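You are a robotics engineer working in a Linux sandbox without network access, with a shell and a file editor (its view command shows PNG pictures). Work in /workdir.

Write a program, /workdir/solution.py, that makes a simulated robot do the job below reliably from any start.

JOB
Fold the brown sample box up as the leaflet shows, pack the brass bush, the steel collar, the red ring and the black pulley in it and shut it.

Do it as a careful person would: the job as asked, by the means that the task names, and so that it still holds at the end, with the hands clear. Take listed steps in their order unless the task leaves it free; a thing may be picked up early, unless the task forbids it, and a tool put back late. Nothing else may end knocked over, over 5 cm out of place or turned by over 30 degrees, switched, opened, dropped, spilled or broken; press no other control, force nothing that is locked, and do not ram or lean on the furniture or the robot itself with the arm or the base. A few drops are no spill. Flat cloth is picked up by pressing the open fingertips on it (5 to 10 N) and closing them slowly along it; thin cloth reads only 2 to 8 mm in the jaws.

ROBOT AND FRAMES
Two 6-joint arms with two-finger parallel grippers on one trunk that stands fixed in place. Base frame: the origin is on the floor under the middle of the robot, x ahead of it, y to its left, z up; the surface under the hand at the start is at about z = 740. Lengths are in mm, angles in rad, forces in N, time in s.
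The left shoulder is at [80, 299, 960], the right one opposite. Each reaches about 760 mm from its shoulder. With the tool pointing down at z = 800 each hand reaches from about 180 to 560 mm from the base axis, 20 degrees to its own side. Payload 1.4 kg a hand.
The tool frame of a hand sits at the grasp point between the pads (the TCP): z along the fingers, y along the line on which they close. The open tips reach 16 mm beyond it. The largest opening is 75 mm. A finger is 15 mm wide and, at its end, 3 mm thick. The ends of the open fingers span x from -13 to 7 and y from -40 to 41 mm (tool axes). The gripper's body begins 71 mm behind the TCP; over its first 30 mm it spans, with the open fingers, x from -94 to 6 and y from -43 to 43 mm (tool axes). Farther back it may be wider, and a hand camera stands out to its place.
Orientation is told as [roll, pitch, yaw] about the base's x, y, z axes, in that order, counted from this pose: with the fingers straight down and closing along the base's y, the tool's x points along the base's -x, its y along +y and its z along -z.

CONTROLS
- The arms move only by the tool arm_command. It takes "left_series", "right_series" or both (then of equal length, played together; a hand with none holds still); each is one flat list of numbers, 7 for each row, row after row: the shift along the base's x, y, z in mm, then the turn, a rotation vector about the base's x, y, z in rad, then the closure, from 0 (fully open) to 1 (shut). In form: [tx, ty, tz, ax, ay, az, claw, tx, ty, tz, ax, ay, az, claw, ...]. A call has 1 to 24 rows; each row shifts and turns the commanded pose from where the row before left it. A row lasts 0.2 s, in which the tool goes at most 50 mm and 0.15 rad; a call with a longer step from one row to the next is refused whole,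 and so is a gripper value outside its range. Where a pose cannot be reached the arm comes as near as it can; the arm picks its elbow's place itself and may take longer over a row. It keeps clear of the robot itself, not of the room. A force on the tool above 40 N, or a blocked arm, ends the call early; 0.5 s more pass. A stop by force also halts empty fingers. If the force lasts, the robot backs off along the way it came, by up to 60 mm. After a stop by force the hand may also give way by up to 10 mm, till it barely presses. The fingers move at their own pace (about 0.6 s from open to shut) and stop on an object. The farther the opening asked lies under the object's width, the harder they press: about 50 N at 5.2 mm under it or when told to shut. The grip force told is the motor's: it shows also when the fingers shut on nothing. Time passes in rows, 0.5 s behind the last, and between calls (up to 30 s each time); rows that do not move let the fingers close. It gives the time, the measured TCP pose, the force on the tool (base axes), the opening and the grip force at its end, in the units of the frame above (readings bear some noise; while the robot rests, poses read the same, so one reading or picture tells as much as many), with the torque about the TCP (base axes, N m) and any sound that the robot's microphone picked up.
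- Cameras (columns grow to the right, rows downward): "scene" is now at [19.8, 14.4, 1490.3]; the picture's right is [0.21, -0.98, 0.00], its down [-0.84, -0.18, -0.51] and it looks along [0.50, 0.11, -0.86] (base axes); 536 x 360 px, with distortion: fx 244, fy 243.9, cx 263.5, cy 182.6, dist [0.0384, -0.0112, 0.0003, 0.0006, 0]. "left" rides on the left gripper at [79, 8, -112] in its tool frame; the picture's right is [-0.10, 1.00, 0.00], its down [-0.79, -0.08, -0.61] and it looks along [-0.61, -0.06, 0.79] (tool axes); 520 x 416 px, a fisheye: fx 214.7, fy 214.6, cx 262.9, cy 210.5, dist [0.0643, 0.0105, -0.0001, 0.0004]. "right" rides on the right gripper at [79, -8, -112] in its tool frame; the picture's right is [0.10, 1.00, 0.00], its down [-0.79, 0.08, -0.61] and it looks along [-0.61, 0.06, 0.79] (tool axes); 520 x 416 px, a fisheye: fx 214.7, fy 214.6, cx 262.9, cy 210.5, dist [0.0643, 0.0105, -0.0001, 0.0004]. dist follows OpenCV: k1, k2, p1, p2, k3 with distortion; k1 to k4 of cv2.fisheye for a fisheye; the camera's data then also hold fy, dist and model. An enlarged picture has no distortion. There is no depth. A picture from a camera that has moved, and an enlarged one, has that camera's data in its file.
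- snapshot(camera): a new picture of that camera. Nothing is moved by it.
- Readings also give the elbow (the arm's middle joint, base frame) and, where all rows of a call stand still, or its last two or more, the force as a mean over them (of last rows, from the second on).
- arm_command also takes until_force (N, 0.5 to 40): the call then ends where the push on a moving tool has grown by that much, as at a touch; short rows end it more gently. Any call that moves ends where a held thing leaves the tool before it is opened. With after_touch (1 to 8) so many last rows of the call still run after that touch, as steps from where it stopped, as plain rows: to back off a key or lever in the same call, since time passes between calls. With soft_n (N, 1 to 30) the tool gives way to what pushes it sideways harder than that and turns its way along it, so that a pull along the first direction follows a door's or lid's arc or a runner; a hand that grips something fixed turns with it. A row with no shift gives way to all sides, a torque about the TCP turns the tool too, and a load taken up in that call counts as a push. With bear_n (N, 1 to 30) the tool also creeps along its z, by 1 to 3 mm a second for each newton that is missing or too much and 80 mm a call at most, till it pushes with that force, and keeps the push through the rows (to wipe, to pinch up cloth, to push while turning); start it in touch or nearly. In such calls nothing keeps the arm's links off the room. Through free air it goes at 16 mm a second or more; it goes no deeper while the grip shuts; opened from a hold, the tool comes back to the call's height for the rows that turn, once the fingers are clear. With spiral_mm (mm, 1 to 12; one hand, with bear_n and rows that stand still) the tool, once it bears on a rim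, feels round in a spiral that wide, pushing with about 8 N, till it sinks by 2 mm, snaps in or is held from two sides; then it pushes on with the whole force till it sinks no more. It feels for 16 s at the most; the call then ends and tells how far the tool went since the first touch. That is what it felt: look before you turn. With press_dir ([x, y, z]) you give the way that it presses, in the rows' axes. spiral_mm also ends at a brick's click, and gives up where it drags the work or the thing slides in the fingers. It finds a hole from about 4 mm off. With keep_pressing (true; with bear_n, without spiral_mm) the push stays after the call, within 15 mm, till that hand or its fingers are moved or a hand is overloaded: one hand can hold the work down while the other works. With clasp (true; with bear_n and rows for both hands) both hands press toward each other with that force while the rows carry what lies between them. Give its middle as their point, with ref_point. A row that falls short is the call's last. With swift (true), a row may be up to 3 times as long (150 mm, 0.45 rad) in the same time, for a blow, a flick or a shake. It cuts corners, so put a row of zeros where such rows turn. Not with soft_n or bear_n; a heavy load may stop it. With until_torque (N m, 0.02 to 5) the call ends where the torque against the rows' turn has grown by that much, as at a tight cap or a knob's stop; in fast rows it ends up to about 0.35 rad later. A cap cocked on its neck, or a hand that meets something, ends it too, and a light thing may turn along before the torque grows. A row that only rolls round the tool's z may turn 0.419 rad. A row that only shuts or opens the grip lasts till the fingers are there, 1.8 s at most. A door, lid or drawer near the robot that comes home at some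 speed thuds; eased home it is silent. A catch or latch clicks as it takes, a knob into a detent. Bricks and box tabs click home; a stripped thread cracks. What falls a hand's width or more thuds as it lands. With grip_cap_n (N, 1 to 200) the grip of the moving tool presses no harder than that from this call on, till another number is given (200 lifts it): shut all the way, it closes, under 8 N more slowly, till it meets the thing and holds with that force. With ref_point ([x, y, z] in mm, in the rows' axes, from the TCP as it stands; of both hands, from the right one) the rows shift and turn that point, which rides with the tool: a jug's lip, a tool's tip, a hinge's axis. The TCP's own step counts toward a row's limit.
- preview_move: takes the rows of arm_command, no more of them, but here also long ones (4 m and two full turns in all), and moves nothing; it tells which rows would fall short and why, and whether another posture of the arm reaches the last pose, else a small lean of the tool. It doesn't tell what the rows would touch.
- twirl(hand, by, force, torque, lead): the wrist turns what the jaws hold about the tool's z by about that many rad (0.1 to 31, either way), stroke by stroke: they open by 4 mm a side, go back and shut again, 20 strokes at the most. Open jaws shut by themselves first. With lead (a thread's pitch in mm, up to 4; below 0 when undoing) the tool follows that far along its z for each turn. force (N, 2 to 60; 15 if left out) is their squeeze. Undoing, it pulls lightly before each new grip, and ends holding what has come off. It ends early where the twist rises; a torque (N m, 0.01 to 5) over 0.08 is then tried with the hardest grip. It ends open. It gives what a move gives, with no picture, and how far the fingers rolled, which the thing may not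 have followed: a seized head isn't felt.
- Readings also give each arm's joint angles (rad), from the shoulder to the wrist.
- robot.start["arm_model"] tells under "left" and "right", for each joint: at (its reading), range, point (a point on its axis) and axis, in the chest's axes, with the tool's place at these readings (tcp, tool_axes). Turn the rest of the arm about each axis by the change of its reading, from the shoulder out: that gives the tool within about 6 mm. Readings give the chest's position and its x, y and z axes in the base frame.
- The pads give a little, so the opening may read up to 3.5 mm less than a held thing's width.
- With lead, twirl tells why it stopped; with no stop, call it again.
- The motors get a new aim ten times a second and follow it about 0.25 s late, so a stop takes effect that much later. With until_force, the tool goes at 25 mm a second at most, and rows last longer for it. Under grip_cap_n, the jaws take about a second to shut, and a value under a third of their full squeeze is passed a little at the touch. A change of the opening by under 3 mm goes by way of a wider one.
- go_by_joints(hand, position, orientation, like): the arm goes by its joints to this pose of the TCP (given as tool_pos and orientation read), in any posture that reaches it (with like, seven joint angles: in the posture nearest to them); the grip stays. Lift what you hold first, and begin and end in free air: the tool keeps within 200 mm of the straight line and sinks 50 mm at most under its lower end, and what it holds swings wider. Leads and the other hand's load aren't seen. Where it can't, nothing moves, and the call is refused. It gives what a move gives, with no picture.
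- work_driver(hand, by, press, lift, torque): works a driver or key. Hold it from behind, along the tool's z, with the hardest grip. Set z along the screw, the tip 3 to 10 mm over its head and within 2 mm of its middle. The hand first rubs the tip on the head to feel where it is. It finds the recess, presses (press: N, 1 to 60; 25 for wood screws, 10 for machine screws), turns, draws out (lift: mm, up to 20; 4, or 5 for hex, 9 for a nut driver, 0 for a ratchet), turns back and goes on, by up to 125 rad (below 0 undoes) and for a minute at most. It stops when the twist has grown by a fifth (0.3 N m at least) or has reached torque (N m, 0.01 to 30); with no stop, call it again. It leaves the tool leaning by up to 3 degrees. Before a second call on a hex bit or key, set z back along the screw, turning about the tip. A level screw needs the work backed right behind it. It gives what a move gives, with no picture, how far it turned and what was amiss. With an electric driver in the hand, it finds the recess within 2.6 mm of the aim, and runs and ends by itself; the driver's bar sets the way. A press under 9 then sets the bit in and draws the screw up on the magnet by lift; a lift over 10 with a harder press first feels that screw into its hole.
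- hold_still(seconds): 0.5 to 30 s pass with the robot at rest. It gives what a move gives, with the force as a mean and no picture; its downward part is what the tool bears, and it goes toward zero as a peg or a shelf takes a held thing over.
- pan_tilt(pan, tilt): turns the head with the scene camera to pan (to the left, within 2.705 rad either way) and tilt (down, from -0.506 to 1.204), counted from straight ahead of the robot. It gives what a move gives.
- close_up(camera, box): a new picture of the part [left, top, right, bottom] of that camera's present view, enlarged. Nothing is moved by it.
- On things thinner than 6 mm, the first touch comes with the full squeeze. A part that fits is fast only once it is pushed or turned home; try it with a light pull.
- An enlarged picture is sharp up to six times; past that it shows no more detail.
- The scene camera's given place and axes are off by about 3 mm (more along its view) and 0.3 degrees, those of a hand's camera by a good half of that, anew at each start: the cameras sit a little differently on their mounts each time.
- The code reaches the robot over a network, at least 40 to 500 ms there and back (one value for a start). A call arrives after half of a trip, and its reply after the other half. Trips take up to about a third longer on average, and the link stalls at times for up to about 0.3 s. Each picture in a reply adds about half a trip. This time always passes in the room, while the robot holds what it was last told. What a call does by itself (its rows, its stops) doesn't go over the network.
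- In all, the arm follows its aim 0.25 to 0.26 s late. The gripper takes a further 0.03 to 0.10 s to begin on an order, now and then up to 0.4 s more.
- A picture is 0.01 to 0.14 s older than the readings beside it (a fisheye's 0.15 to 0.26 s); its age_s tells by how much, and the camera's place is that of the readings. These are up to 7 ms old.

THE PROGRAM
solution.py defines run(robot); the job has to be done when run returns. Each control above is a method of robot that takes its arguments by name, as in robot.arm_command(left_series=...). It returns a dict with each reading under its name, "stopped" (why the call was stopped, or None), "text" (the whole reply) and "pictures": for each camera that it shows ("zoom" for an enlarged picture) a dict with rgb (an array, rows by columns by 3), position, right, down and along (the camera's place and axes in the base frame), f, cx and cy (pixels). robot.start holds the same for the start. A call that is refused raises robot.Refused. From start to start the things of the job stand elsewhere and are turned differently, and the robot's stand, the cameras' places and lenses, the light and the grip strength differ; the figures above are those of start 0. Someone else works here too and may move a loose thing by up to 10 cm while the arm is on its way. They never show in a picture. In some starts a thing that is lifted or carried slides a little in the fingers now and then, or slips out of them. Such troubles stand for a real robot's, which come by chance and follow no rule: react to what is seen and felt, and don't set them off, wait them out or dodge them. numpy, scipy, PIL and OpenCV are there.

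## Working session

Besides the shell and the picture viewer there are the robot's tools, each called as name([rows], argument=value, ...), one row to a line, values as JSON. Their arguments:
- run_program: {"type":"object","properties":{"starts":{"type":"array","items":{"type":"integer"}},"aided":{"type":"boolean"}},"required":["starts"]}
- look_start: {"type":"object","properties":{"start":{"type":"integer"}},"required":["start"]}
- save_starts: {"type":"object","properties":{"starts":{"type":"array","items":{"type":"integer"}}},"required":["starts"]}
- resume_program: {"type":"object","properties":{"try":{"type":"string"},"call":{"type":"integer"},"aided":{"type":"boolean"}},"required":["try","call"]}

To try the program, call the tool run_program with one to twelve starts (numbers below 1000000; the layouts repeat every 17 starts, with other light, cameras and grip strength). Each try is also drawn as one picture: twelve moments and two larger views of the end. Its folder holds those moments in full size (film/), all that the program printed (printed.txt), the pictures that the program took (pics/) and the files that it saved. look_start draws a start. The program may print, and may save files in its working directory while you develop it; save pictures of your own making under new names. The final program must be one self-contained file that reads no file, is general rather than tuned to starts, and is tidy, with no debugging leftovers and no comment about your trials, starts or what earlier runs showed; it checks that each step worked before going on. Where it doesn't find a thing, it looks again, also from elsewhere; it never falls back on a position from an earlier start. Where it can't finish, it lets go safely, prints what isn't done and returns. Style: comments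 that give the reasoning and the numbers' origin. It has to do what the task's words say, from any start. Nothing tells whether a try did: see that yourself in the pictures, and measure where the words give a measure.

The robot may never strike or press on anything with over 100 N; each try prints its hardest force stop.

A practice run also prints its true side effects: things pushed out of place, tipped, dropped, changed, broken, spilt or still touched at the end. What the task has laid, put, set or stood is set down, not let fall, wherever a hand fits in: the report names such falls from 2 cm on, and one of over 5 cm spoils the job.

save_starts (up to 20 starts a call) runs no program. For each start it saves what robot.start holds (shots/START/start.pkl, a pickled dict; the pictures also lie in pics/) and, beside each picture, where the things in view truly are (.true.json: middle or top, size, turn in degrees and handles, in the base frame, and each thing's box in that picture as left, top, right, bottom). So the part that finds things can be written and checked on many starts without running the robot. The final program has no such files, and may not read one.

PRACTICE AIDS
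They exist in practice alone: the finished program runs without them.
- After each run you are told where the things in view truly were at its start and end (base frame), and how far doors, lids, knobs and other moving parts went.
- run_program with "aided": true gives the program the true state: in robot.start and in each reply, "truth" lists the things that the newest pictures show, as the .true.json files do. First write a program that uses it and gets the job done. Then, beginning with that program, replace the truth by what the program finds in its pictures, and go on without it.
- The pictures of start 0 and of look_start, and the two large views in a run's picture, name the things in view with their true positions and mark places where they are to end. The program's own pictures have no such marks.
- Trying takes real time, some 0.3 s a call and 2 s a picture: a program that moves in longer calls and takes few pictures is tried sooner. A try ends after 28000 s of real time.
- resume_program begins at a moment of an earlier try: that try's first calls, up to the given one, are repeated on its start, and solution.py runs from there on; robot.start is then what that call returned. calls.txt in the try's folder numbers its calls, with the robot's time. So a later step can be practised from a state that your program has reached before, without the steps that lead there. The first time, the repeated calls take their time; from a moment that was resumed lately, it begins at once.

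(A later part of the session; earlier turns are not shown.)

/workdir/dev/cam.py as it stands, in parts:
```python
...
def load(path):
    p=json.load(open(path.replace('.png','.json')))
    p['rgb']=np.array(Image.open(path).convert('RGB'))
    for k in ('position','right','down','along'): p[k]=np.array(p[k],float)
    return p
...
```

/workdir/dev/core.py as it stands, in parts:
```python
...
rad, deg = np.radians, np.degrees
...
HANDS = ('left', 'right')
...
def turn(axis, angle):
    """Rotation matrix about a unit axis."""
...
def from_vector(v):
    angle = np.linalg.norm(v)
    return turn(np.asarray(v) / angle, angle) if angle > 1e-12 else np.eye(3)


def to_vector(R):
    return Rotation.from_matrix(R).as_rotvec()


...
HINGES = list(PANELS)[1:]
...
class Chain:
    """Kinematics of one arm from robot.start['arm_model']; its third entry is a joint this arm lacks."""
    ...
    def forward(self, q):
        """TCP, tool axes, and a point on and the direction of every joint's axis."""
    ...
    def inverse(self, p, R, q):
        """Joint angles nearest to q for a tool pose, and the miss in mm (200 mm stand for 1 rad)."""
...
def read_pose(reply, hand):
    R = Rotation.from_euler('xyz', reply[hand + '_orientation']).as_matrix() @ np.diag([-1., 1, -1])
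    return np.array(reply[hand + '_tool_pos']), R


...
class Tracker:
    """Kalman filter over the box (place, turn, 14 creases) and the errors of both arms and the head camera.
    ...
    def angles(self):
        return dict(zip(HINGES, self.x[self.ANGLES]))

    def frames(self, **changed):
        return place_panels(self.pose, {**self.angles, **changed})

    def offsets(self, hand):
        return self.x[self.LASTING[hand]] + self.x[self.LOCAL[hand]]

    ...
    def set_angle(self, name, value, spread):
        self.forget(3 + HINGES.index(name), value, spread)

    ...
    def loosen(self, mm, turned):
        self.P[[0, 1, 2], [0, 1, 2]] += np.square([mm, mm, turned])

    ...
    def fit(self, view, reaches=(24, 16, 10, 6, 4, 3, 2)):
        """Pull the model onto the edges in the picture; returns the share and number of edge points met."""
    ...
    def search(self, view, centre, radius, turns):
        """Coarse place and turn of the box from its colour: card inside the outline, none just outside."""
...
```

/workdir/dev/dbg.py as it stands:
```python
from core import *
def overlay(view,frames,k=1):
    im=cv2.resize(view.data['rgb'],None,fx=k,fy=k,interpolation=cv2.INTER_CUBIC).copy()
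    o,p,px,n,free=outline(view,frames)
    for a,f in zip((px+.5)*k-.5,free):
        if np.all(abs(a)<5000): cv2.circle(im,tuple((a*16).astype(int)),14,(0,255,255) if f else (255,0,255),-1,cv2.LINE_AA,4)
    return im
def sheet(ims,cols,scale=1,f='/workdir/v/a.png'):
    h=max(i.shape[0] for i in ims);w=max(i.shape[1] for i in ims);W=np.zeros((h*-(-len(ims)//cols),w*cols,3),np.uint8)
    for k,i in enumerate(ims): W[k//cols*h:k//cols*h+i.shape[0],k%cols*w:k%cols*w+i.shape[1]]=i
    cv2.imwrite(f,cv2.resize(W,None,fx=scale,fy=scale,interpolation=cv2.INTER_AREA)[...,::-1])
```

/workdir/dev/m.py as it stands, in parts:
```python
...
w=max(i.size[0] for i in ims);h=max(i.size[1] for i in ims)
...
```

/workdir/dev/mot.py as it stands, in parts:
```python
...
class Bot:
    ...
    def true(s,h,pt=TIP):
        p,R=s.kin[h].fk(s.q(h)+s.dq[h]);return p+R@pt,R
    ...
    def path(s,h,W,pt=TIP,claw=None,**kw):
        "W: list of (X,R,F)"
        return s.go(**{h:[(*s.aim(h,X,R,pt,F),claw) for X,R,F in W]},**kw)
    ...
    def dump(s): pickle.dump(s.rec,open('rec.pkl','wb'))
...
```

```bash
cd /workdir
cat > dev/rig.py <<'EOF'
from core import *

# ---------------------------------------------------------------- moving

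TIP = np.array([0, 0, 16.])                         # end of the shut fingers, in the tool frame
STIFFNESS = np.array([80, 80, 80, 10, 10, 10]) * 1e3  # N mm per rad, from how far a pushing arm trails its aim
DOWN = np.diag([-1., 1, -1])                        # tool axes with the fingers straight down


class Trouble(Exception):
    """A move or a step did not go as planned."""


def leaning(yaw, lean=0, toward=0):
    """Tool turned by yaw about the vertical, its body then leant toward a compass direction (all degrees)."""
    return from_vector(rad(lean) * turn(Z, rad(toward)) @ Y) @ turn(Z, rad(yaw)) @ DOWN


class Rig:
    """The robot, with what has been seen of its errors and of the box."""

    def __init__(self, robot):
        self.robot, self.reply = robot, robot.start
        chest = np.array(robot.start['chest position'])
        self.chains = {h: Chain(robot.start['arm_model'][h], chest) for h in HANDS}
        self.box = Tracker(self.chains)
        self.sent = {h: read_pose(self.reply, h) for h in HANDS}
        self.opening = {h: 75. for h in HANDS}
        self.lag = {h: np.zeros(6) for h in HANDS}

    def call(self, name, **arguments):
        reply = getattr(self.robot, name)(**arguments)
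        self.reply = {**self.reply, **reply}
        return reply

    def joints(self, hand):
        read = np.array(self.reply[hand + '_joint angles'])[Chain.USED]
        return self.chains[hand].inverse(*read_pose(self.reply, hand), read)[0]

    def width(self, hand):
        return self.reply[hand + '_grip_width']

    def where(self, hand, at=TIP):
        """True place of a point of the tool, and the tool's true axes."""
        p, R = self.chains[hand].forward(self.joints(hand) + self.box.offsets(hand))[:2]
        return p + R @ at, R

    def look(self, camera, **how):
        picture = self.call('snapshot', camera=camera)['pictures'][camera]
        view = self.box.view(picture, camera, self.joints(camera) if camera in HANDS else None)
        return self.box.fit(view, **how)

    def aim(self, hand, point, R, at=TIP, force=None, moment=0, opening=None):
        """The pose to send so that the tool point `at` truly comes to `point` and exerts a force (N) and a
        moment (N mm) there: the joints are springs, so each is sent its torque's worth beyond the place."""
        chain = self.chains[hand]
        q, miss = chain.inverse(point - R @ at, R, self.joints(hand))
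        if miss > 2:
            raise Trouble(f'the {hand} hand does not reach {np.round(point)}')
        if force is not None:
            points, axes = chain.forward(q)[2:]
            q = q + (axes * (np.cross(point - points, force) + moment)).sum(1) / STIFFNESS
        return *chain.forward(q - self.box.offsets(hand) + self.lag[hand])[:2], opening

    def rows(self, hand, way, step, spin):
        (p, R), opening, rows = self.sent[hand], self.opening[hand], []
        for p1, R1, opening1 in way:
            opening = opening if opening1 is None else opening1
            swing = to_vector(R1 @ R.T)
            n = int(max(1, np.ceil(np.linalg.norm(p1 - p) / step), np.ceil(np.linalg.norm(swing) / spin)))
            rows += [[*(p1 - p) / n, *swing / n, 1 - opening / 75]] * n
            p, R = p1, R1
        return rows

    def move(self, ways, step=45, spin=0.14, **options):
        """Send each hand along its way, a list of aims, by at most `step` mm and `spin` rad a row."""
        series = {h: self.rows(h, way, step, spin) for h, way in ways.items()}
        count = max(map(len, series.values()))
        for rows in series.values():
            rows += [[0] * 6 + rows[-1][6:]] * (count - len(rows))
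        for first in range(0, count, 24):
            part = {h: np.array(rows[first:first + 24]) for h, rows in series.items()}
            reply = self.call('arm_command', **{h + '_series': rows.ravel().tolist() for h, rows in part.items()},
                              **options)
            for h, rows in part.items():
                p, R = self.sent[h]
                for row in rows:
                    p, R = p + row[:3], from_vector(row[3:6]) @ R
                self.sent[h], self.opening[h] = (p, R), 75 * (1 - rows[-1, 6])
                if 'commanded pose is now the measured' in reply['text']:
                    self.sent[h] = read_pose(reply, h)
            if reply['stopped'] or 'out of reach' in reply['text']:
                raise Trouble(reply['stopped'] or 'a pose was out of reach')

    def grip(self, hand, opening, **options):
        self.move({hand: [(*self.sent[hand], opening)]}, **options)

    def settle(self, hand, point, R, at=TIP, opening=None, within=1.0, tries=2, **how):
        """Go to a pose in free air and work off what sag and friction leave of the way."""
        chain = self.chains[hand]
        for _ in range(tries + 1):
            self.move({hand: [self.aim(hand, point, R, at, opening=opening)]}, **how)
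            q = self.joints(hand)
            self.lag[hand] = chain.inverse(*self.sent[hand], q)[0] - q
            if np.linalg.norm(self.where(hand, at)[0] - point) < within:
                break
EOF
cat > dev/lab.py <<'EOF'
"""Development wrapper: log, truth, overlays, resume."""
import pickle, glob, os, time, traceback
import rig as _rig
from rig import *
from dbg import overlay
np.set_printoptions(precision=1,suppress=True,linewidth=200)
LOG=open('log.txt','w')
def log(*a): print(*a,file=LOG,flush=True)
SHORT={'right side':'side+','left side':'side-','right front ear':'front ear+','left front ear':'front ear-','right back ear':'back ear+','left back ear':'back ear-','front wall':'front','wall top':'top','inner wall':'inner','back wall':'back','lid':'lid','lid flap':'flap','right lid wing':'wing+','left lid wing':'wing-'}
AB={n:''.join(w[0] for w in n.split())+(n[-1] if n[-1] in '+-' else n[1]) for n in HINGES}
START=int(os.getcwd().split('start')[-1]) if 'start' in os.getcwd() else -1
class Lab(Rig):
    def __init__(s,robot):
        s.truth={};s.n=0;s.rec=[];s.np=0;s.resumed=False
        if robot.start['t']>0.5:
            r=robot.start;best=(1e9,)
            for f in sorted(glob.glob(f'/workdir/runs/*start{START}/state.pkl'))[-40:]:
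                fh=open(f,'rb')
                while True:
                    try: key,blob=pickle.load(fh)
                    except Exception: break
                    d=abs(r['t']-key[0])*.05+sum(np.linalg.norm(np.array(r[h+'_tool_pos'])-k) for h,k in zip(HANDS,key[1:]))
                    if d<=best[0]+1e-9: best=(d,blob,f)
            s.__dict__.update(pickle.loads(best[1]));s.robot=robot;s.reply={**s.reply,**r};s.resumed=True;log('resumed',round(best[0],2),best[2],'call',s.n)
        else: Rig.__init__(s,robot)
        s.note(robot.start)
    def note(s,r):
        for t in r.get('truth',[]): s.truth[t['name']]=t
    def save(s):
        d={k:v for k,v in s.__dict__.items() if k not in('robot','reply')};d['reply']={k:v for k,v in s.reply.items() if k not in('pictures','truth','text')}
        with open('state.pkl','ab') as f: pickle.dump(((s.reply['t'],*[np.array(s.reply[h+'_tool_pos']) for h in HANDS]),pickle.dumps(d)),f)
    def call(s,name,**k):
        s.save()
        r=Rig.call(s,name,**k);s.n+=1;s.note(r)
        if name=='arm_command':
            extra=[l for l in r['text'].split('\n') if l and not l.startswith(('t:','left_','right_','chest','head','left joints','right joints','stops so far'))]
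            if extra: log('   >',s.n,' | '.join(extra)[:220])
        return r
    def ta(s): return {SHORT[n[17:]]:t['now'] for n,t in s.truth.items() if 'now' in t and n[17:] in SHORT}
    def tpose(s):
        b=s.truth['brown sample box'];return np.array([*b['centre'][:2],rad(b['yaw'])])
    def state(s):
        p=s.box.pose;ta=s.ta();A=s.box.angles;o=f"#{s.n} t{s.reply['t']:.0f} box {p[0]:.0f},{p[1]:.0f},{deg(p[2])%360:.0f}"
        if 'brown sample box' in s.truth:
            b=s.truth['brown sample box'];o+=f" (true {b['centre'][0]:.0f},{b['centre'][1]:.0f},{b['yaw']%360:.0f} z{b['centre'][2]-740:.0f} tilt{b['tilt']})"
        return o+' '+' '.join(f"{AB[n]}={A[n]:.0f}"+(f"({ta[n]:.0f})" if n in ta else '') for n in HINGES if abs(A[n])>2 or abs(ta.get(n,0))>2)
    def look(s,camera,**how):
        picture=s.call('snapshot',camera=camera)['pictures'][camera]
        view=s.box.view(picture,camera,s.joints(camera) if camera in HANDS else None)
        pickle.dump((picture,camera,view.q,s.box.x,s.box.P,s.box.grey,s.ta()),open(f'view{s.n:03d}.pkl','wb'))
        r=s.box.fit(view,**how)
        cv2.imwrite(f'ov{s.n:03d}.png',overlay(view,s.box.frames())[...,::-1]);log('  look',camera,'%.2f %d'%r,s.state());return r
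    def snap(s,camera,box=None):
        picture=(s.call('snapshot',camera=camera)['pictures'][camera] if box is None else s.call('close_up',camera=camera,box=box)['pictures']['zoom'])
        cv2.imwrite(f'ov{s.n:03d}.png',picture['rgb'][...,::-1])
def guarded(f):
    def run(robot):
        g=Lab(robot)
        try: f(g)
        except Exception: log(traceback.format_exc()[-700:])
        g.save();log('END',g.state())
    return run
EOF
cat > dev/last.sh <<'EOF'
#!/bin/bash
# last.sh start cols scale nlog npics
d=$(ls -d /workdir/runs/*start${1:-0} | tail -1); echo $d; cat $d/log.txt | tail -n ${4:-40} | cut -c1-500
python3 /workdir/dev/m.py ${2:-3} ${3:-1} $(ls $d/ov*.png | tail -n ${5:-12})
EOF
cat dev/m.py; python3 - <<'EOF'
import json
for s in range(17):
    T=json.load(open(f'/workdir/shots/{s}/pics/000_scene.true.json'))['things']
    b=[t for t in T if t['name']=='brown sample box'][0]
    print(s,b['centre'][:2],b['yaw'],[(t['name'][:5],*[int(c) for c in t['centre'][:2]]) for t in T if 'box' not in t['name']])
EOF
```

```text
# montage: m.py cols scale files...
import sys
from PIL import Image, ImageDraw
cols=int(sys.argv[1]);sc=float(sys.argv[2]);fs=sys.argv[3:]
ims=[Image.open(f).convert('RGB') for f in fs]
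ims=[i.resize((int(i.size[0]*sc),int(i.size[1]*sc)),Image.LANCZOS) for i in ims]
w=max(i.size[0] for i in ims);h=max(i.size[1] for i in ims)
W=Image.new('RGB',(w*cols,h*((len(ims)+cols-1)//cols)))
for k,i in enumerate(ims):
    ImageDraw.Draw(i).text((3,3),fs[k].split('/')[-1][:-4],fill=(255,255,0));W.paste(i,((k%cols)*w,(k//cols)*h))
W.save('/workdir/v/a.png')
0 [463.0, 143.0] 170.0 [('brass', 308, 502), ('steel', 524, -161), ('red r', 423, -233), ('black', 324, 431)]
1 [422.0, 85.0] 154.0 [('brass', 466, 335), ('steel', 650, -270), ('red r', 504, -323), ('black', 615, 423)]
2 [332.0, 170.0] 169.0 [('brass', 294, 462), ('steel', 545, -202), ('red r', 296, -292), ('black', 521, 478)]
3 [319.0, 78.0] 155.0 [('brass', 469, 348), ('steel', 480, -337), ('red r', 454, -105), ('black', 241, 292)]
4 [420.0, 141.0] 160.0 [('brass', 537, 473), ('steel', 467, -186), ('red r', 365, -230), ('black', 430, 438)]
5 [451.0, -155.0] -14.0 [('brass', 575, 259), ('steel', 345, -394), ('red r', 648, -283), ('black', 490, 239)]
6 [472.0, -99.0] 176.0 [('brass', 430, 256), ('steel', 669, -344), ('red r', 498, -455), ('black', 582, 360)]
7 [399.0, -6.0] 162.0 [('brass', 635, 208), ('steel', 315, -366), ('red r', 278, -453), ('black', 450, 275)]
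8 [317.0, 218.0] 179.0 [('brass', 292, 491), ('steel', 443, -172), ('red r', 325, -188), ('black', 549, 380)]
9 [445.0, 135.0] 178.0 [('brass', 498, 405), ('steel', 605, -277), ('red r', 363, -305), ('black', 575, 349)]
10 [325.0, 171.0] 160.0 [('brass', 602, 380), ('steel', 348, -210), ('red r', 425, -268), ('black', 412, 460)]
11 [439.0, -64.0] 21.0 [('brass', 475, 361), ('steel', 533, -351), ('red r', 325, -337), ('black', 552, 215)]
12 [492.0, 115.0] 167.0 [('steel', 492, -300), ('red r', 340, -250), ('black', 354, 354)]
13 [436.0, 118.0] 173.0 [('brass', 571, 396), ('steel', 401, -210), ('red r', 431, -289), ('black', 316, 464)]
14 [423.0, 72.0] -178.0 [('brass', 537, 364), ('steel', 529, -229), ('red r', 476, -354), ('black', 382, 372)]
15 [485.0, 173.0] -175.0 [('brass', 681, 447), ('steel', 643, -302), ('red r', 458, -229), ('black', 592, 480)]
16 [337.0, 34.0] 156.0 [('brass', 426, 267), ('steel', 414, -435), ('red r', 373, -348), ('black', 232, 271)]
```

```bash
cd /workdir; cat > dev/t8.py <<'EOF'
import sys,pickle;sys.path.insert(0,'dev')
from rig import *
st=pickle.load(open('shots/0/start.pkl','rb'))
C={h:Chain(st['arm_model'][h],np.array(st['chest position'])) for h in HANDS}
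c=C['left'];print(c.range.round(2),c.at,c.point.round(0),c.axis.round(2))
# closing along x; camera side toward +y (yaw -90) or -y (yaw 90); max lean toward +x with sideways pitch
for yaw in (-90,90):
  for pitch in (-30,0,30):
    print('yaw',yaw,'pitch(body to +y)',pitch)
    for y in (-100,0,100,200,300):
        row=[]
        for x in (200,250,300,350,400,450,500):
            ok=[]
            for a in range(-70,71,5):
                R=turn(Y,rad(a))@turn(X,rad(-pitch))@leaning(yaw)
                q0=c.at.copy();q0[5]=0
                q,e=c.inverse(np.array([x,y,750.])-R@TIP,R,q0)
                if e<1: ok.append(a)
            row.append('%4d..%3d'%(ok[0],ok[-1]) if ok else '    -    ')
        print('  y%5d'%y,*row)
EOF
python3 dev/t8.py
```

```text
[[-2.58  3.02]
 [-1.54  2.06]
 [ 0.03  3.05]
 [-1.54  1.54]
 [ 0.03  3.11]
 [-2.06  2.06]] [0.02635 0.0466  1.88914 1.18892 1.57516 0.0274 ] [[  60.  300.  919.]
 [  80.  299.  960.]
 [  92.  299. 1224.]
 [ 342.  292. 1192.]
 [ 383.  292. 1119.]
 [ 344.  293. 1083.]] [[ 0.    0.   -1.  ]
 [ 0.03  1.    0.  ]
 [ 0.03  1.    0.  ]
 [ 0.03  1.    0.  ]
 [ 1.   -0.03  0.02]
 [-0.02 -0.    1.  ]]
yaw -90 pitch(body to +y) -30
  y -100     -         -         -         -         -         -         -    
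  y    0  -60.. 15  -65..  5  -70.. -5  -70..-15  -70..-25  -70..-40  -70..-60
  y  100  -70.. 40  -70.. 35  -70.. 25  -70.. 15  -70..  5  -70.. -5  -70..-15
  y  200  -70.. 60  -70.. 50  -70.. 40  -70.. 30  -70.. 25  -70.. 15  -70..  5
  y  300  -70.. 70  -70.. 65  -70.. 55  -70.. 45  -70.. 35  -70.. 25  -70.. 15
yaw -90 pitch(body to +y) 0
  y -100  -70.. 35  -70.. 20  -70.. 10  -70..  0  -70..-10  -70..-20  -70..-35
  y    0  -70.. 50  -70.. 40  -70.. 30  -70.. 25  -70.. 15  -70..  0  -70..-10
  y  100  -70.. 60  -70.. 50  -70.. 40  -70.. 35  -70.. 25  -70.. 15  -70..  5
  y  200  -70.. 65  -70.. 55  -60.. 50  -60.. 40  -60.. 30  -65.. 25  -70.. 15
  y  300  -70.. 70  -20.. 60  -30.. 50  -50.. 40  -55.. 35  -60.. 25  -65.. 15
yaw -90 pitch(body to +y) 30
  y -100  -70.. 70  -70.. 60  -70.. 50  -70.. 35  -70.. 20  -70.. 10  -70..  0
  y    0  -70.. 70  -65.. 65  -65.. 55  -65.. 45  -65.. 35  -70.. 25  -70.. 10
  y  100  -50.. 70  -45.. 65  -45.. 55  -50.. 45  -55.. 35  -60.. 30  -65.. 15
  y  200   -5.. 70  -20.. 65  -30.. 55  -45.. 45  -50.. 35  -55.. 25  -65.. 20
  y  300   -5.. 70  -20.. 60  -35.. 50  -50.. 40  -55.. 30  -60.. 25  -65.. 15
yaw 90 pitch(body to +y) -30
  y -100     -         -         -         -         -         -         -    
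  y    0     -         -         -         -         -         -         -    
  y  100     -         -         -         -         -         -         -    
  y  200   35.. 60   25.. 50   20.. 40   10.. 35    0.. 25  -70.. 15  -70.. 10
  y  300   -5.. 70  -20.. 60  -35.. 50  -50.. 40  -55.. 30  -60.. 25  -65.. 15
yaw 90 pitch(body to +y) 0
  y -100     -         -         -         -         -         -      -70..-70
  y    0   55.. 60   50.. 50     -       35.. 35  -70..-70  -70..-65  -70..-55
  y  100   35.. 65   25.. 55   15.. 50    0.. 40  -65.. 30  -65.. 20  -70.. 15
  y  200  -10.. 70  -20.. 60  -35.. 50  -50.. 40  -55.. 35  -60.. 25  -65.. 15
  y  300  -70.. 70  -20.. 60  -30.. 50  -50.. 40  -55.. 35  -60.. 25  -65.. 15
yaw 90 pitch(body to +y) 30
  y -100     -         -      -65..-65  -70..-60  -70..-55  -70..-50  -70..-40
  y    0   65.. 70   55.. 70   45.. 65  -55.. 55  -60.. 45  -65.. 35  -70.. 20
  y  100   10.. 70  -25.. 70  -40.. 65  -45.. 55  -55.. 45  -60.. 35  -70.. 25
  y  200  -70.. 70  -25.. 70  -45.. 60  -50.. 50  -55.. 40  -65.. 30  -70.. 20
  y  300  -70.. 70  -70.. 65  -70.. 55  -70.. 45  -70.. 35  -70.. 25  -70.. 15
```

```bash
cd /workdir; cat > solution.py <<'EOF'
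import sys
sys.path.insert(0,'/workdir/dev')
from lab import *
def find(g):
    v=g.box.view(g.robot.start['pictures']['scene'],'scene');g.box.search(v,(410,0),240,rad(np.arange(0,360,8)))
    for n in HINGES: g.box.set_angle(n,0,.3)
    g.box.fit(v,(6,4,3,2))
    for h in HANDS: g.box.fit(g.box.view(g.robot.start['pictures'][h],h,g.joints(h)))
class Crease:
    def __init__(s,g,name,along=0):
        p=PANELS[name];R,t=g.box.frames()[p.parent];s.L=p.width
        s.H,s.o,s.n,s.ax=R@(p.at+along*p.axis)+t,R@p.out,R[:,2],R@p.axis
    def P(s,r,z): return s.H+r*s.o+z*s.n
    def R(s,a,sg):
        y=sg*s.o;z=-s.n
        return turn(s.ax,rad(a))@np.c_[np.cross(y,z),y,z]
def T(th,a0): return max(0,min(.158*th+1.75,.35*(th-a0)))
def st(g,h,c,sg,name,a):
    Rm=g.where(h)[1];r=g.reply
    return '%d:(%.0f w%.1f g%.0f F%.0f,%.0f M%.2f|%.1f)'%(a,deg(np.arctan2(Rm[:,2]@c.o,-Rm[:,2]@c.n)),g.width(h),r[h+'_grip_force'],np.array(r[h+'_force'])@c.o,r[h+'_force'][2],np.array(r[h+'_moment'])@c.ax,g.ta()[name])
def roll(g,h,name,sg,d,Fd,cap,A):
    c=Crease(g,name);a0=g.box.angles[name];pin=lambda w:np.array([0,-sg*w/2,16]);w0=min(75,d+c.L*np.cos(rad(a0))+9)
    g.settle(h,c.P(-d,45),c.R(-3,sg),pin(w0),w0,tries=0,grip_cap_n=200);g.look(h);c=Crease(g,name);a0=g.box.angles[name]
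    g.settle(h,c.P(-d,10),c.R(-3,sg),pin(w0));g.look(h);c=Crease(g,name)
    g.move({h:[g.aim(h,c.P(-d,1.5),c.R(-3,sg),pin(w0),-4*Z)]},step=3)
    w=d+c.L*np.cos(rad(a0))
    g.move({h:[g.aim(h,c.P(-d,1.5),c.R(-3,sg),pin(w),-Fd*Z,-150*c.ax)]},step=8)
    g.grip(h,0,grip_cap_n=8);res=[st(g,h,c,sg,name,0)];g.snap(h)
    try:
        for a in A:
            w=g.width(h);th=a+a0+deg(np.arcsin(d*np.sin(rad(a))/c.L))
            g.move({h:[g.aim(h,c.P(-d,1.5),c.R(a,sg),pin(w),-Fd*Z,c.L*T(th,a0)*c.ax)]},step=8,spin=.04,grip_cap_n=min(cap,6+1.5*T(th,a0)))
            res.append(st(g,h,c,sg,name,a))
            if g.width(h)<25: break
    finally: log(*res)
    g.snap(h);w=g.width(h);top=g.ta()[name];rest=max(a0,.55*(th-9.3));a=max(0,rest-a0)
    g.move({h:[g.aim(h,c.P(-d,1.5),c.R(a,sg),pin(w),-3*Z)]},step=12,spin=.1,grip_cap_n=3)
    g.move({h:[g.aim(h,c.P(-d-2,5),c.R(a,sg),pin(w0),opening=w0)]},step=5,grip_cap_n=200)
    g.move({h:[g.aim(h,c.P(-d-10,60),c.R(0,sg),pin(w0))]});g.box.set_angle(name,rest,12);g.box.loosen(5,.03);g.look(h)
def pinch(g,h,name,sg,top,hold=0,lean=-15,Fd=6):
    c=Crease(g,name);a0=g.box.angles[name];pin=lambda w:np.array([0,-sg*w/2,16]);a=max(lean,a0-90)
    e=c.L*np.array([np.cos(rad(a0)),np.sin(rad(a0))]);w0=min(75,c.L*np.sin(rad(90+a-a0))+20)
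    up=np.array([-np.sin(rad(a)),np.cos(rad(a))]);tip=np.array([-6,10.])+(w0-20)*.0*up
    z=8+w0*np.sin(rad(-a)) if a<0 else 10
    tip=np.array([-6,z])
    g.settle(h,c.P(*(tip+55*up)),c.R(a,sg),pin(w0),w0,tries=1,grip_cap_n=200);g.look(h);c=Crease(g,name)
    g.move({h:[g.aim(h,c.P(*tip),c.R(a,sg),pin(w0))]},step=8);g.snap(h);res=[]
    r=12;pt=TIP
    def arc(th,M,Fd):
        return g.aim(h,c.P(r*np.cos(rad(th)),r*np.sin(rad(th))),c.R(th-90,sg),pt,-Fd*Z,M*c.ax,0)
    th=a+90;g.move({h:[arc(th,c.L*T(th,a0),Fd)]},step=5);g.grip(h,0);res.append(st(g,h,c,sg,name,th));g.snap(h)
    try:
        for th in np.linspace(th,top,int((top-th)/15)+2)[1:]:
            M=c.L*T(th,a0);g.move({h:[arc(th,M,3+M/180)]},step=10,spin=.07);res.append(st(g,h,c,sg,name,th))
        if hold: g.call('hold_still',seconds=hold);res.append(st(g,h,c,sg,name,th))
        g.snap(h);th=max(.58*top,90+lean);g.move({h:[arc(th,0,2)]},step=12,spin=.1);res.append(st(g,h,c,sg,name,th))
    finally: log(*res)
    g.grip(h,40);r=70;g.move({h:[(*arc(th,0,0)[:2],40)]},step=15);g.box.set_angle(name,.55*(top-9.3),12);g.box.loosen(5,.03);g.look(h)
@guarded
def run(g):
    find(g);log(g.state());h='left';n='side-';sg=1
    g.move({'right':[g.aim('right',np.array([300,-250,930.]),DOWN)]})
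    d,cap,Fd={8:(4,18,18),2:(18,18,22),10:(4,30,24)}[START]
    roll(g,h,n,sg,d,Fd,cap,(8,16,24,32))
    roll(g,h,n,sg,4,12,20,(10,20,30,40,50,60))
    if g.box.angles[n]<35: roll(g,h,n,sg,3,10,22,(15,30,45,60))
    pinch(g,h,n,sg,110)
    pinch(g,h,n,sg,110,hold=20)
    pinch(g,h,n,sg,148)
EOF
python3 - <<'EOF'
import sys;sys.path.insert(0,'dev')
from rig import *
o=X;sg=1;y=sg*o;z=-Z;R=np.c_[np.cross(y,z),y,z];print(R,leaning(-90).round(1))
EOF
```

```text
[[ 0.  1. -0.]
 [ 1.  0. -0.]
 [ 0.  0. -1.]] [[-0.  1.  0.]
 [ 1.  0.  0.]
 [ 0.  0. -1.]]
```

run_program(starts=[8,2,10], aided=true)

```text
start 8: the program ran to its end; ended at 149 s after 99 calls; force stops 0; side effects: none; picture: runs/024_start8/film.png
truly, at the start (base frame, mm): brown sample box middle [317.0, 218.0, 741.0], turned 179.0 degrees; brass bush middle [292.0, 491.0, 750.0], turned -33.0 degrees; brown sample box inside top [317.0, 217.0, 743.0], turned 179.0 degrees; steel collar middle [443.0, -172.0, 748.0], turned -105.0 degrees; red ring middle [325.0, -188.0, 749.0], turned -96.0 degrees; black pulley middle [549.0, 380.0, 749.0], turned -53.0 degrees; brown sample box lid middle [312.0, 22.0, 741.0], turned to 0.0 degrees (shut 90.0, open 0.0); brown sample box front wall middle [319.0, 319.0, 741.0], turned to -0.0 degrees (shut 90.0, open 0.0); brown sample box right lid wing middle [207.0, 22.0, 741.0], turned to 0.0 degrees (shut 90.0, open 0.0); brown sample box wall top middle [320.0, 346.0, 741.0], turned to -0.0 degrees (shut 90.0, open 0.0); brown sample box inner wall middle [320.0, 373.0, 741.0], turned to 0.0 degrees (shut 90.0, open 0.0); brown sample box lid flap middle [310.0, -69.0, 741.0], turned to 0.0 degrees (shut 90.0, open 0.0); brown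 sample box right front ear middle [204.0, 323.0, 741.0], turned to -0.0 degrees (shut 90.0, open 0.0); brown sample box back wall middle [314.0, 118.0, 741.0], turned to -0.0 degrees (shut 90.0, open 0.0); brown sample box right side middle [201.0, 221.0, 741.0], turned to 0.0 degrees (shut 90.0, open 0.0); brown sample box right back ear middle [199.0, 121.0, 741.0], turned to 0.0 degrees (shut 90.0, open 0.0)
truly, at the end (base frame, mm): brown sample box middle [246.0, 211.0, 742.0], turned -174.0 degrees; brass bush middle [292.0, 491.0, 750.0], turned -33.0 degrees; brown sample box inside top [246.0, 210.0, 743.0], turned -174.0 degrees; steel collar middle [443.0, -172.0, 748.0], turned -105.0 degrees; red ring middle [325.0, -188.0, 749.0], turned -96.0 degrees; black pulley middle [549.0, 380.0, 749.0], turned -53.0 degrees; brown sample box left side middle [361.0, 224.0, 742.0], turned to -0.0 degrees (shut 90.0, open 0.0); brown sample box left back ear middle [372.0, 124.0, 742.0], turned to 0.2 degrees (shut 90.0, open 0.0); brown sample box left front ear middle [349.0, 326.0, 742.0], turned to 0.3 degrees (shut 90.0, open 0.0); brown sample box back wall middle [257.0, 111.0, 742.0], turned to -0.0 degrees (shut 90.0, open 0.0); brown sample box front wall middle [235.0, 311.0, 742.0], turned to 0.0 degrees (shut 90.0, open 0.0); brown sample box left lid wing middle [373.0, 25.0, 742.0], turned to 0.2 degrees (shut 90.0, open 0.0); brown sample box wall top middle [232.0, 339.0, 742.0], turned to 0.0 degrees (shut 90.0, open 0.0); brown sample box inner wall middle [229.0, 365.0, 742.0], turned to 0.0 degrees (shut 90.0, open 0.0); brown sample box lid middle [268.0, 16.0, 742.0], turned to 0.0 degrees (shut 90.0, open 0.0); brown sample box lid flap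 middle [278.0, -74.0, 742.0], turned to 0.0 degrees (shut 90.0, open 0.0)
truly, parts that move: brown sample box lid turns from 90 (shut) to 0 (open) degrees: 0 at the start, -0.1 to 0 on the way, 0 at the end; brown sample box front wall turns from 90 (shut) to 0 (open) degrees: -0 at the start, -0 to 0.2 on the way, 0 at the end; brown sample box right lid wing turns from 90 (shut) to 0 (open) degrees: 0 at the start, 0 to 0 on the way, 0 at the end; brown sample box wall top turns from 90 (shut) to 0 (open) degrees: -0 at the start, -0 to -0 on the way, 0 at the end; brown sample box inner wall turns from 90 (shut) to 0 (open) degrees: 0 at the start, 0 to 0 on the way, 0 at the end; brown sample box lid flap turns from 90 (shut) to 0 (open) degrees: 0 at the start, 0 to 0 on the way, 0 at the end; brown sample box right front ear turns from 90 (shut) to 0 (open) degrees: -0 at the start, -0 to -0 on the way, -0 at the end; brown sample box back wall turns from 90 (shut) to 0 (open) degrees: -0 at the start, -0 to 0.1 on the way, -0 at the end

start 2: the program ran to its end; ended at 128 s after 91 calls; force stops 0; side effects: none; picture: runs/024_start2/film.png
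truly, at the start (base frame, mm): brown sample box middle [332.0, 170.0, 741.0], turned 169.0 degrees; brass bush middle [294.0, 462.0, 750.0], turned -58.0 degrees; brown sample box inside top [332.0, 168.0, 743.0], turned 169.0 degrees; steel collar middle [545.0, -202.0, 748.0], turned 109.0 degrees; red ring middle [296.0, -292.0, 749.0], turned 160.0 degrees; black pulley middle [521.0, 478.0, 749.0], turned -53.0 degrees; brown sample box front wall middle [352.0, 269.0, 741.0], turned to -0.0 degrees (shut 90.0, open 0.0); brown sample box wall top middle [358.0, 296.0, 741.0], turned to -0.0 degrees (shut 90.0, open 0.0); brown sample box right front ear middle [239.0, 294.0, 741.0], turned to -0.0 degrees (shut 90.0, open 0.0); brown sample box inner wall middle [363.0, 322.0, 741.0], turned to 0.0 degrees (shut 90.0, open 0.0); brown sample box right side middle [219.0, 193.0, 741.0], turned to 0.0 degrees (shut 90.0, open 0.0); brown sample box left front ear middle [466.0, 248.0, 741.0], turned to -0.0 degrees (shut 90.0, open 0.0); brown sample box left side middle [446.0, 147.0, 741.0], turned to 0.0 degrees (shut 90.0, open 0.0); brown sample box back wall middle [312.0, 71.0, 741.0], turned to -0.0 degrees (shut 90.0, open 0.0); brown sample box right back ear middle [199.0, 95.0, 741.0], turned to 0.0 degrees (shut 90.0, open 0.0); brown sample box left back ear middle [425.0, 49.0, 741.0], turned to 0.0 degrees (shut 90.0, open 0.0)
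truly, at the end (base frame, mm): brown sample box middle [334.0, 165.0, 741.0], turned 169.0 degrees; brass bush middle [294.0, 462.0, 750.0], turned -58.0 degrees; brown sample box inside top [334.0, 164.0, 743.0], turned 169.0 degrees; steel collar middle [545.0, -202.0, 748.0], turned 109.0 degrees; red ring middle [296.0, -292.0, 749.0], turned 160.0 degrees; black pulley middle [521.0, 478.0, 749.0], turned -53.0 degrees; brown sample box left side middle [429.0, 148.0, 765.0], turned to 77.4 degrees (shut 90.0, open 0.0); brown sample box left front ear middle [449.0, 248.0, 765.0], turned to -1.4 degrees (shut 90.0, open 0.0); brown sample box left back ear middle [411.0, 49.0, 765.0], turned to -1.6 degrees (shut 90.0, open 0.0); brown sample box front wall middle [353.0, 265.0, 742.0], turned to 0.0 degrees (shut 90.0, open 0.0); brown sample box back wall middle [315.0, 66.0, 742.0], turned to 0.0 degrees (shut 90.0, open 0.0); brown sample box wall top middle [358.0, 291.0, 742.0], turned to 0.0 degrees (shut 90.0, open 0.0); brown sample box inner wall middle [363.0, 318.0, 742.0], turned to -0.0 degrees (shut 90.0, open 0.0); box leaflet middle [631.0, 166.0, 873.0], turned -92.0 degrees; brown sample box left lid wing middle [400.0, -50.0, 742.0], turned to 0.1 degrees (shut 90.0, open 0.0); brown sample box right side middle [220.0, 187.0, 742.0], turned to 0.6 degrees (shut 90.0, open 0.0)
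truly, parts that move: brown sample box front wall turns from 90 (shut) to 0 (open) degrees: -0 at the start, -0 to 0.3 on the way, 0 at the end; brown sample box wall top turns from 90 (shut) to 0 (open) degrees: -0 at the start, -0 to -0 on the way, 0 at the end; brown sample box right front ear turns from 90 (shut) to 0 (open) degrees: -0 at the start, -0 to -0 on the way, -0 at the end; brown sample box inner wall turns from 90 (shut) to 0 (open) degrees: 0 at the start, 0 to 0 on the way, -0 at the end; brown sample box right side turns from 90 (shut) to 0 (open) degrees: 0 at the start, 0 to 0.7 on the way, 0.6 at the end; brown sample box left front ear turns from 90 (shut) to 0 (open) degrees: -0 at the start, -10.7 to -0 on the way, -1.4 at the end; brown sample box left side turns from 90 (shut) to 0 (open) degrees: 0 at the start, 0 to 143.5 on the way, 77.4 at the end; brown sample box back wall turns from 90 (shut) to 0 (open) degrees: -0 at the start, -0 to 0.1 on the way, 0 at the end

start 10: the program ran to its end; ended at 150 s after 96 calls; force stops 0; side effects: sample box left side is still touched; picture: runs/024_start10/film.png
truly, at the start (base frame, mm): brown sample box middle [325.0, 171.0, 741.0], turned 160.0 degrees; brass bush middle [602.0, 380.0, 750.0], turned 170.0 degrees; brown sample box inside top [324.0, 169.0, 743.0], turned 160.0 degrees; steel collar middle [348.0, -210.0, 748.0], turned -79.0 degrees; red ring middle [425.0, -268.0, 749.0], turned -60.0 degrees; black pulley middle [412.0, 460.0, 749.0], turned 145.0 degrees; brown sample box lid middle [257.0, -14.0, 741.0], turned to 0.0 degrees (shut 90.0, open 0.0); brown sample box front wall middle [359.0, 265.0, 741.0], turned to -0.0 degrees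 (shut 90.0, open 0.0); brown sample box wall top middle [369.0, 291.0, 741.0], turned to -0.0 degrees (shut 90.0, open 0.0); brown sample box right front ear middle [252.0, 307.0, 741.0], turned to -0.0 degrees (shut 90.0, open 0.0); brown sample box inner wall middle [378.0, 316.0, 741.0], turned to 0.0 degrees (shut 90.0, open 0.0); brown sample box left lid wing middle [355.0, -53.0, 741.0], turned to 0.0 degrees (shut 90.0, open 0.0); brown sample box back wall middle [290.0, 76.0, 741.0], turned to -0.0 degrees (shut 90.0, open 0.0); brown sample box lid flap middle [226.0, -99.0, 741.0], turned to 0.0 degrees (shut 90.0, open 0.0); brown sample box right lid wing middle [157.0, 20.0, 741.0], turned to 0.0 degrees (shut 90.0, open 0.0); brown sample box left back ear middle [399.0, 37.0, 741.0], turned to 0.0 degrees (shut 90.0, open 0.0)
truly, at the end (base frame, mm): brown sample box middle [282.0, 177.0, 741.0], turned 167.0 degrees; brass bush middle [602.0, 380.0, 750.0], turned 170.0 degrees; brown sample box inside top [282.0, 176.0, 743.0], turned 167.0 degrees; steel collar middle [348.0, -210.0, 748.0], turned -79.0 degrees; red ring middle [425.0, -268.0, 749.0], turned -60.0 degrees; black pulley middle [412.0, 460.0, 749.0], turned 145.0 degrees; brown sample box left side middle [395.0, 151.0, 741.0], turned to 0.0 degrees (shut 90.0, open 0.0); brown sample box left back ear middle [372.0, 54.0, 742.0], turned to 0.1 degrees (shut 90.0, open 0.0); brown sample box left front ear middle [417.0, 251.0, 742.0], turned to 0.2 degrees (shut 90.0, open 0.0); brown sample box back wall middle [259.0, 79.0, 741.0], turned to 0.0 degrees (shut 90.0, open 0.0); brown sample box front wall middle [305.0, 275.0, 742.0], turned to 0.0 degrees (shut 90.0, open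 0.0); brown sample box wall top middle [311.0, 302.0, 742.0], turned to -0.0 degrees (shut 90.0, open 0.0); brown sample box inner wall middle [317.0, 328.0, 742.0], turned to -0.0 degrees (shut 90.0, open 0.0); brown sample box left lid wing middle [340.0, -41.0, 742.0], turned to 0.0 degrees (shut 90.0, open 0.0); brown sample box right side middle [169.0, 203.0, 742.0], turned to 0.0 degrees (shut 90.0, open 0.0); brown sample box lid middle [238.0, -14.0, 742.0], turned to -0.0 degrees (shut 90.0, open 0.0)
truly, parts that move: brown sample box lid turns from 90 (shut) to 0 (open) degrees: 0 at the start, -0.1 to 0 on the way, -0 at the end; brown sample box front wall turns from 90 (shut) to 0 (open) degrees: -0 at the start, -0 to 0.2 on the way, 0 at the end; brown sample box wall top turns from 90 (shut) to 0 (open) degrees: -0 at the start, -0 to -0 on the way, -0 at the end; brown sample box right front ear turns from 90 (shut) to 0 (open) degrees: -0 at the start, -0 to -0 on the way, -0 at the end; brown sample box inner wall turns from 90 (shut) to 0 (open) degrees: 0 at the start, 0 to 0 on the way, -0 at the end; brown sample box left lid wing turns from 90 (shut) to 0 (open) degrees: 0 at the start, 0 to 0 on the way, 0 at the end; brown sample box back wall turns from 90 (shut) to 0 (open) degrees: -0 at the start, -0 to 0.1 on the way, 0 at the end; brown sample box lid flap turns from 90 (shut) to 0 (open) degrees: 0 at the start, 0 to 0 on the way, 0 at the end
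```

```bash
cd /workdir; bash dev/last.sh 8 4 .6 12 8 | head -14; cp v/a.png v/b.png;  bash dev/last.sh 2 4 .7 60 20
```

```text
/workdir/runs/024_start8
0:(-1 w0.0 g29 F-1,8 M0.01|-0.1) 15:(18 w0.0 g29 F2,5 M0.06|-0.0)
  look left 0.01 1 #48 t72 box 305,220,181 (true 259,212,185 z1 tilt0) s-=4(-0)
  look left 0.10 17 #51 t75 box 305,218,181 (true 259,212,185 z1 tilt0) s-=4(-0)
75:(-11 w0.0 g46 F1,1 M-0.02|-0.0) 86:(-0 w0.0 g46 F3,-1 M-0.07|-0.0) 98:(9 w0.0 g46 F1,-1 M-0.00|-0.0) 110:(19 w0.0 g45 F0,-0 M-0.01|-0.0) 75:(-15 w0.0 g45 F-2,0 M0.03|-0.0)
  look left 0.07 8 #64 t90 box 299,215,181 (true 252,211,185 z2 tilt0) s-=65(-0)
  look left 0.23 39 #67 t92 box 298,215,182 (true 252,211,185 z2 tilt0) s-=71(-0)
75:(-13 w0.0 g45 F0,0 M-0.00|-0.0) 86:(-2 w0.0 g46 F2,-1 M-0.03|-0.0) 98:(9 w0.0 g46 F1,-1 M-0.03|-0.0) 110:(19 w0.0 g46 F2,0 M-0.02|-0.0) 110:(19 w0.0 g46 F0,0 M0.02|-0.0) 75:(-14 w0.0 g46 F-2,-1 M0.02|-0.0)
  look left 0.02 3 #81 t127 box 298,215,182 (true 252,211,185 z1 tilt0) s-=55(-0)
  look left 0.04 6 #84 t130 box 299,215,182 (true 252,211,185 z1 tilt0) s-=55(-0)
75:(-13 w0.0 g45 F0,0 M0.02|-0.0) 89:(1 w0.0 g45 F2,-2 M-0.02|-0.0) 104:(15 w0.0 g45 F1,0 M-0.04|-0.0) 118:(28 w0.0 g45 F2,-0 M0.05|-0.0) 133:(42 w0.0 g46 F0,1 M-0.00|-0.0) 148:(55 w0.0 g45 F-1,4 M0.03|-0.0) 85:(-7 w0.0 g45 F-1,0 M0.06|-0.0)
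  look left 0.02 3 #99 t149 box 299,214,182 (true 246,211,186 z2 tilt0) s-=76(-0)
END #99 t149 box 299,214,182 (true 246,211,186 z2 tilt0) s-=76(-0)
/workdir/runs/024_start2
#0 t0 box 330,169,168 (true 332,170,169 z1 tilt0) 
  look left 1.00 113 #3 t10 box 329,169,168 (true 332,170,169 z1 tilt0) 
  look left 0.99 90 #6 t12 box 330,169,168 (true 332,170,169 z1 tilt0) 
0:(-2 w65.5 g12 F0,22 M-0.75|0.2) 8:(9 w64.7 g8 F2,22 M-0.96|14.9) 16:(16 w63.6 g10 F1,21 M-0.79|25.5) 24:(24 w55.3 g0 F0,19 M-0.29|19.0) 32:(31 w31.8 g0 F2,15 M-0.09|11.4)
  look left 0.99 105 #19 t32 box 326,171,169 (true 325,171,169 z2 tilt0) s-=14(11)
  look left 0.99 99 #21 t33 box 324,172,169 (true 325,171,169 z2 tilt0) s-=13(11)
  look left 0.97 74 #25 t36 box 324,172,169 (true 325,171,169 z2 tilt0) s-=13(11)
0:(-3 w50.3 g7 F1,12 M-0.37|11.4) 10:(10 w44.9 g11 F0,12 M-0.40|24.5) 20:(21 w44.0 g13 F1,11 M-0.43|35.2) 30:(31 w43.5 g15 F0,11 M-0.39|45.6) 40:(41 w39.6 g16 F-0,10 M-0.31|57.2) 50:(52 w38.8 g18 F-2,14 M-0.31|68.1) 60:(61 w38.6 g17 F-3,15 M-0.25|78.1)
  look left 0.94 95 #40 t58 box 325,173,168 (true 326,174,168 z1 tilt0) s-=39(39)
  look left 0.99 118 #43 t60 box 323,174,168 (true 326,174,168 z1 tilt0) s-=39(39)
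75:(-13 w2.1 g52 F1,11 M-0.26|75.6) 86:(-2 w2.1 g52 F1,14 M-0.30|86.9) 98:(10 w2.1 g52 F-3,16 M-0.28|98.1) 110:(23 w2.1 g52 F-3,12 M-0.19|112.0) 75:(-11 w2.1 g52 F-0,7 M-0.01|79.0)
  look left 0.91 101 #56 t73 box 325,171,169 (true 328,170,169 z2 tilt0) s-=55(56)
  look left 0.99 116 #59 t75 box 324,171,169 (true 328,170,169 z2 tilt0) s-=55(56)
75:(-14 w2.1 g52 F2,9 M-0.10|74.4) 86:(-2 w2.1 g53 F0,10 M-0.14|86.4) 98:(9 w2.1 g53 F-2,11 M-0.22|98.0) 110:(21 w2.1 g52 F-3,13 M-0.16|110.0) 110:(21 w2.1 g52 F-1,8 M-0.12|110.2) 75:(-14 w2.1 g52 F-2,2 M-0.02|75.5)
  look left 0.96 106 #73 t109 box 326,170,169 (true 329,169,170 z1 tilt0) s-=63(64)
  look left 0.94 110 #76 t111 box 326,170,170 (true 329,169,170 z1 tilt0) s-=64(64)
75:(-15 w2.1 g52 F1,8 M-0.10|74.2) 89:(0 w2.1 g52 F1,8 M-0.14|89.1) 104:(15 w2.1 g52 F-1,9 M-0.14|103.9) 118:(30 w2.1 g52 F-2,8 M-0.11|118.9) 133:(45 w2.1 g52 F-0,7 M-0.08|133.8) 148:(58 w2.9 g52 F-1,11 M-1.10|143.3) 85:(-4 w2.1 g52 F-2,3 M0.08|86.1)
  look left 0.95 102 #91 t128 box 330,166,169 (true 334,165,169 z1 tilt0) s-=77(77)
END #91 t128 box 330,166,169 (true 334,165,169 z1 tilt0) s-=77(77)
```

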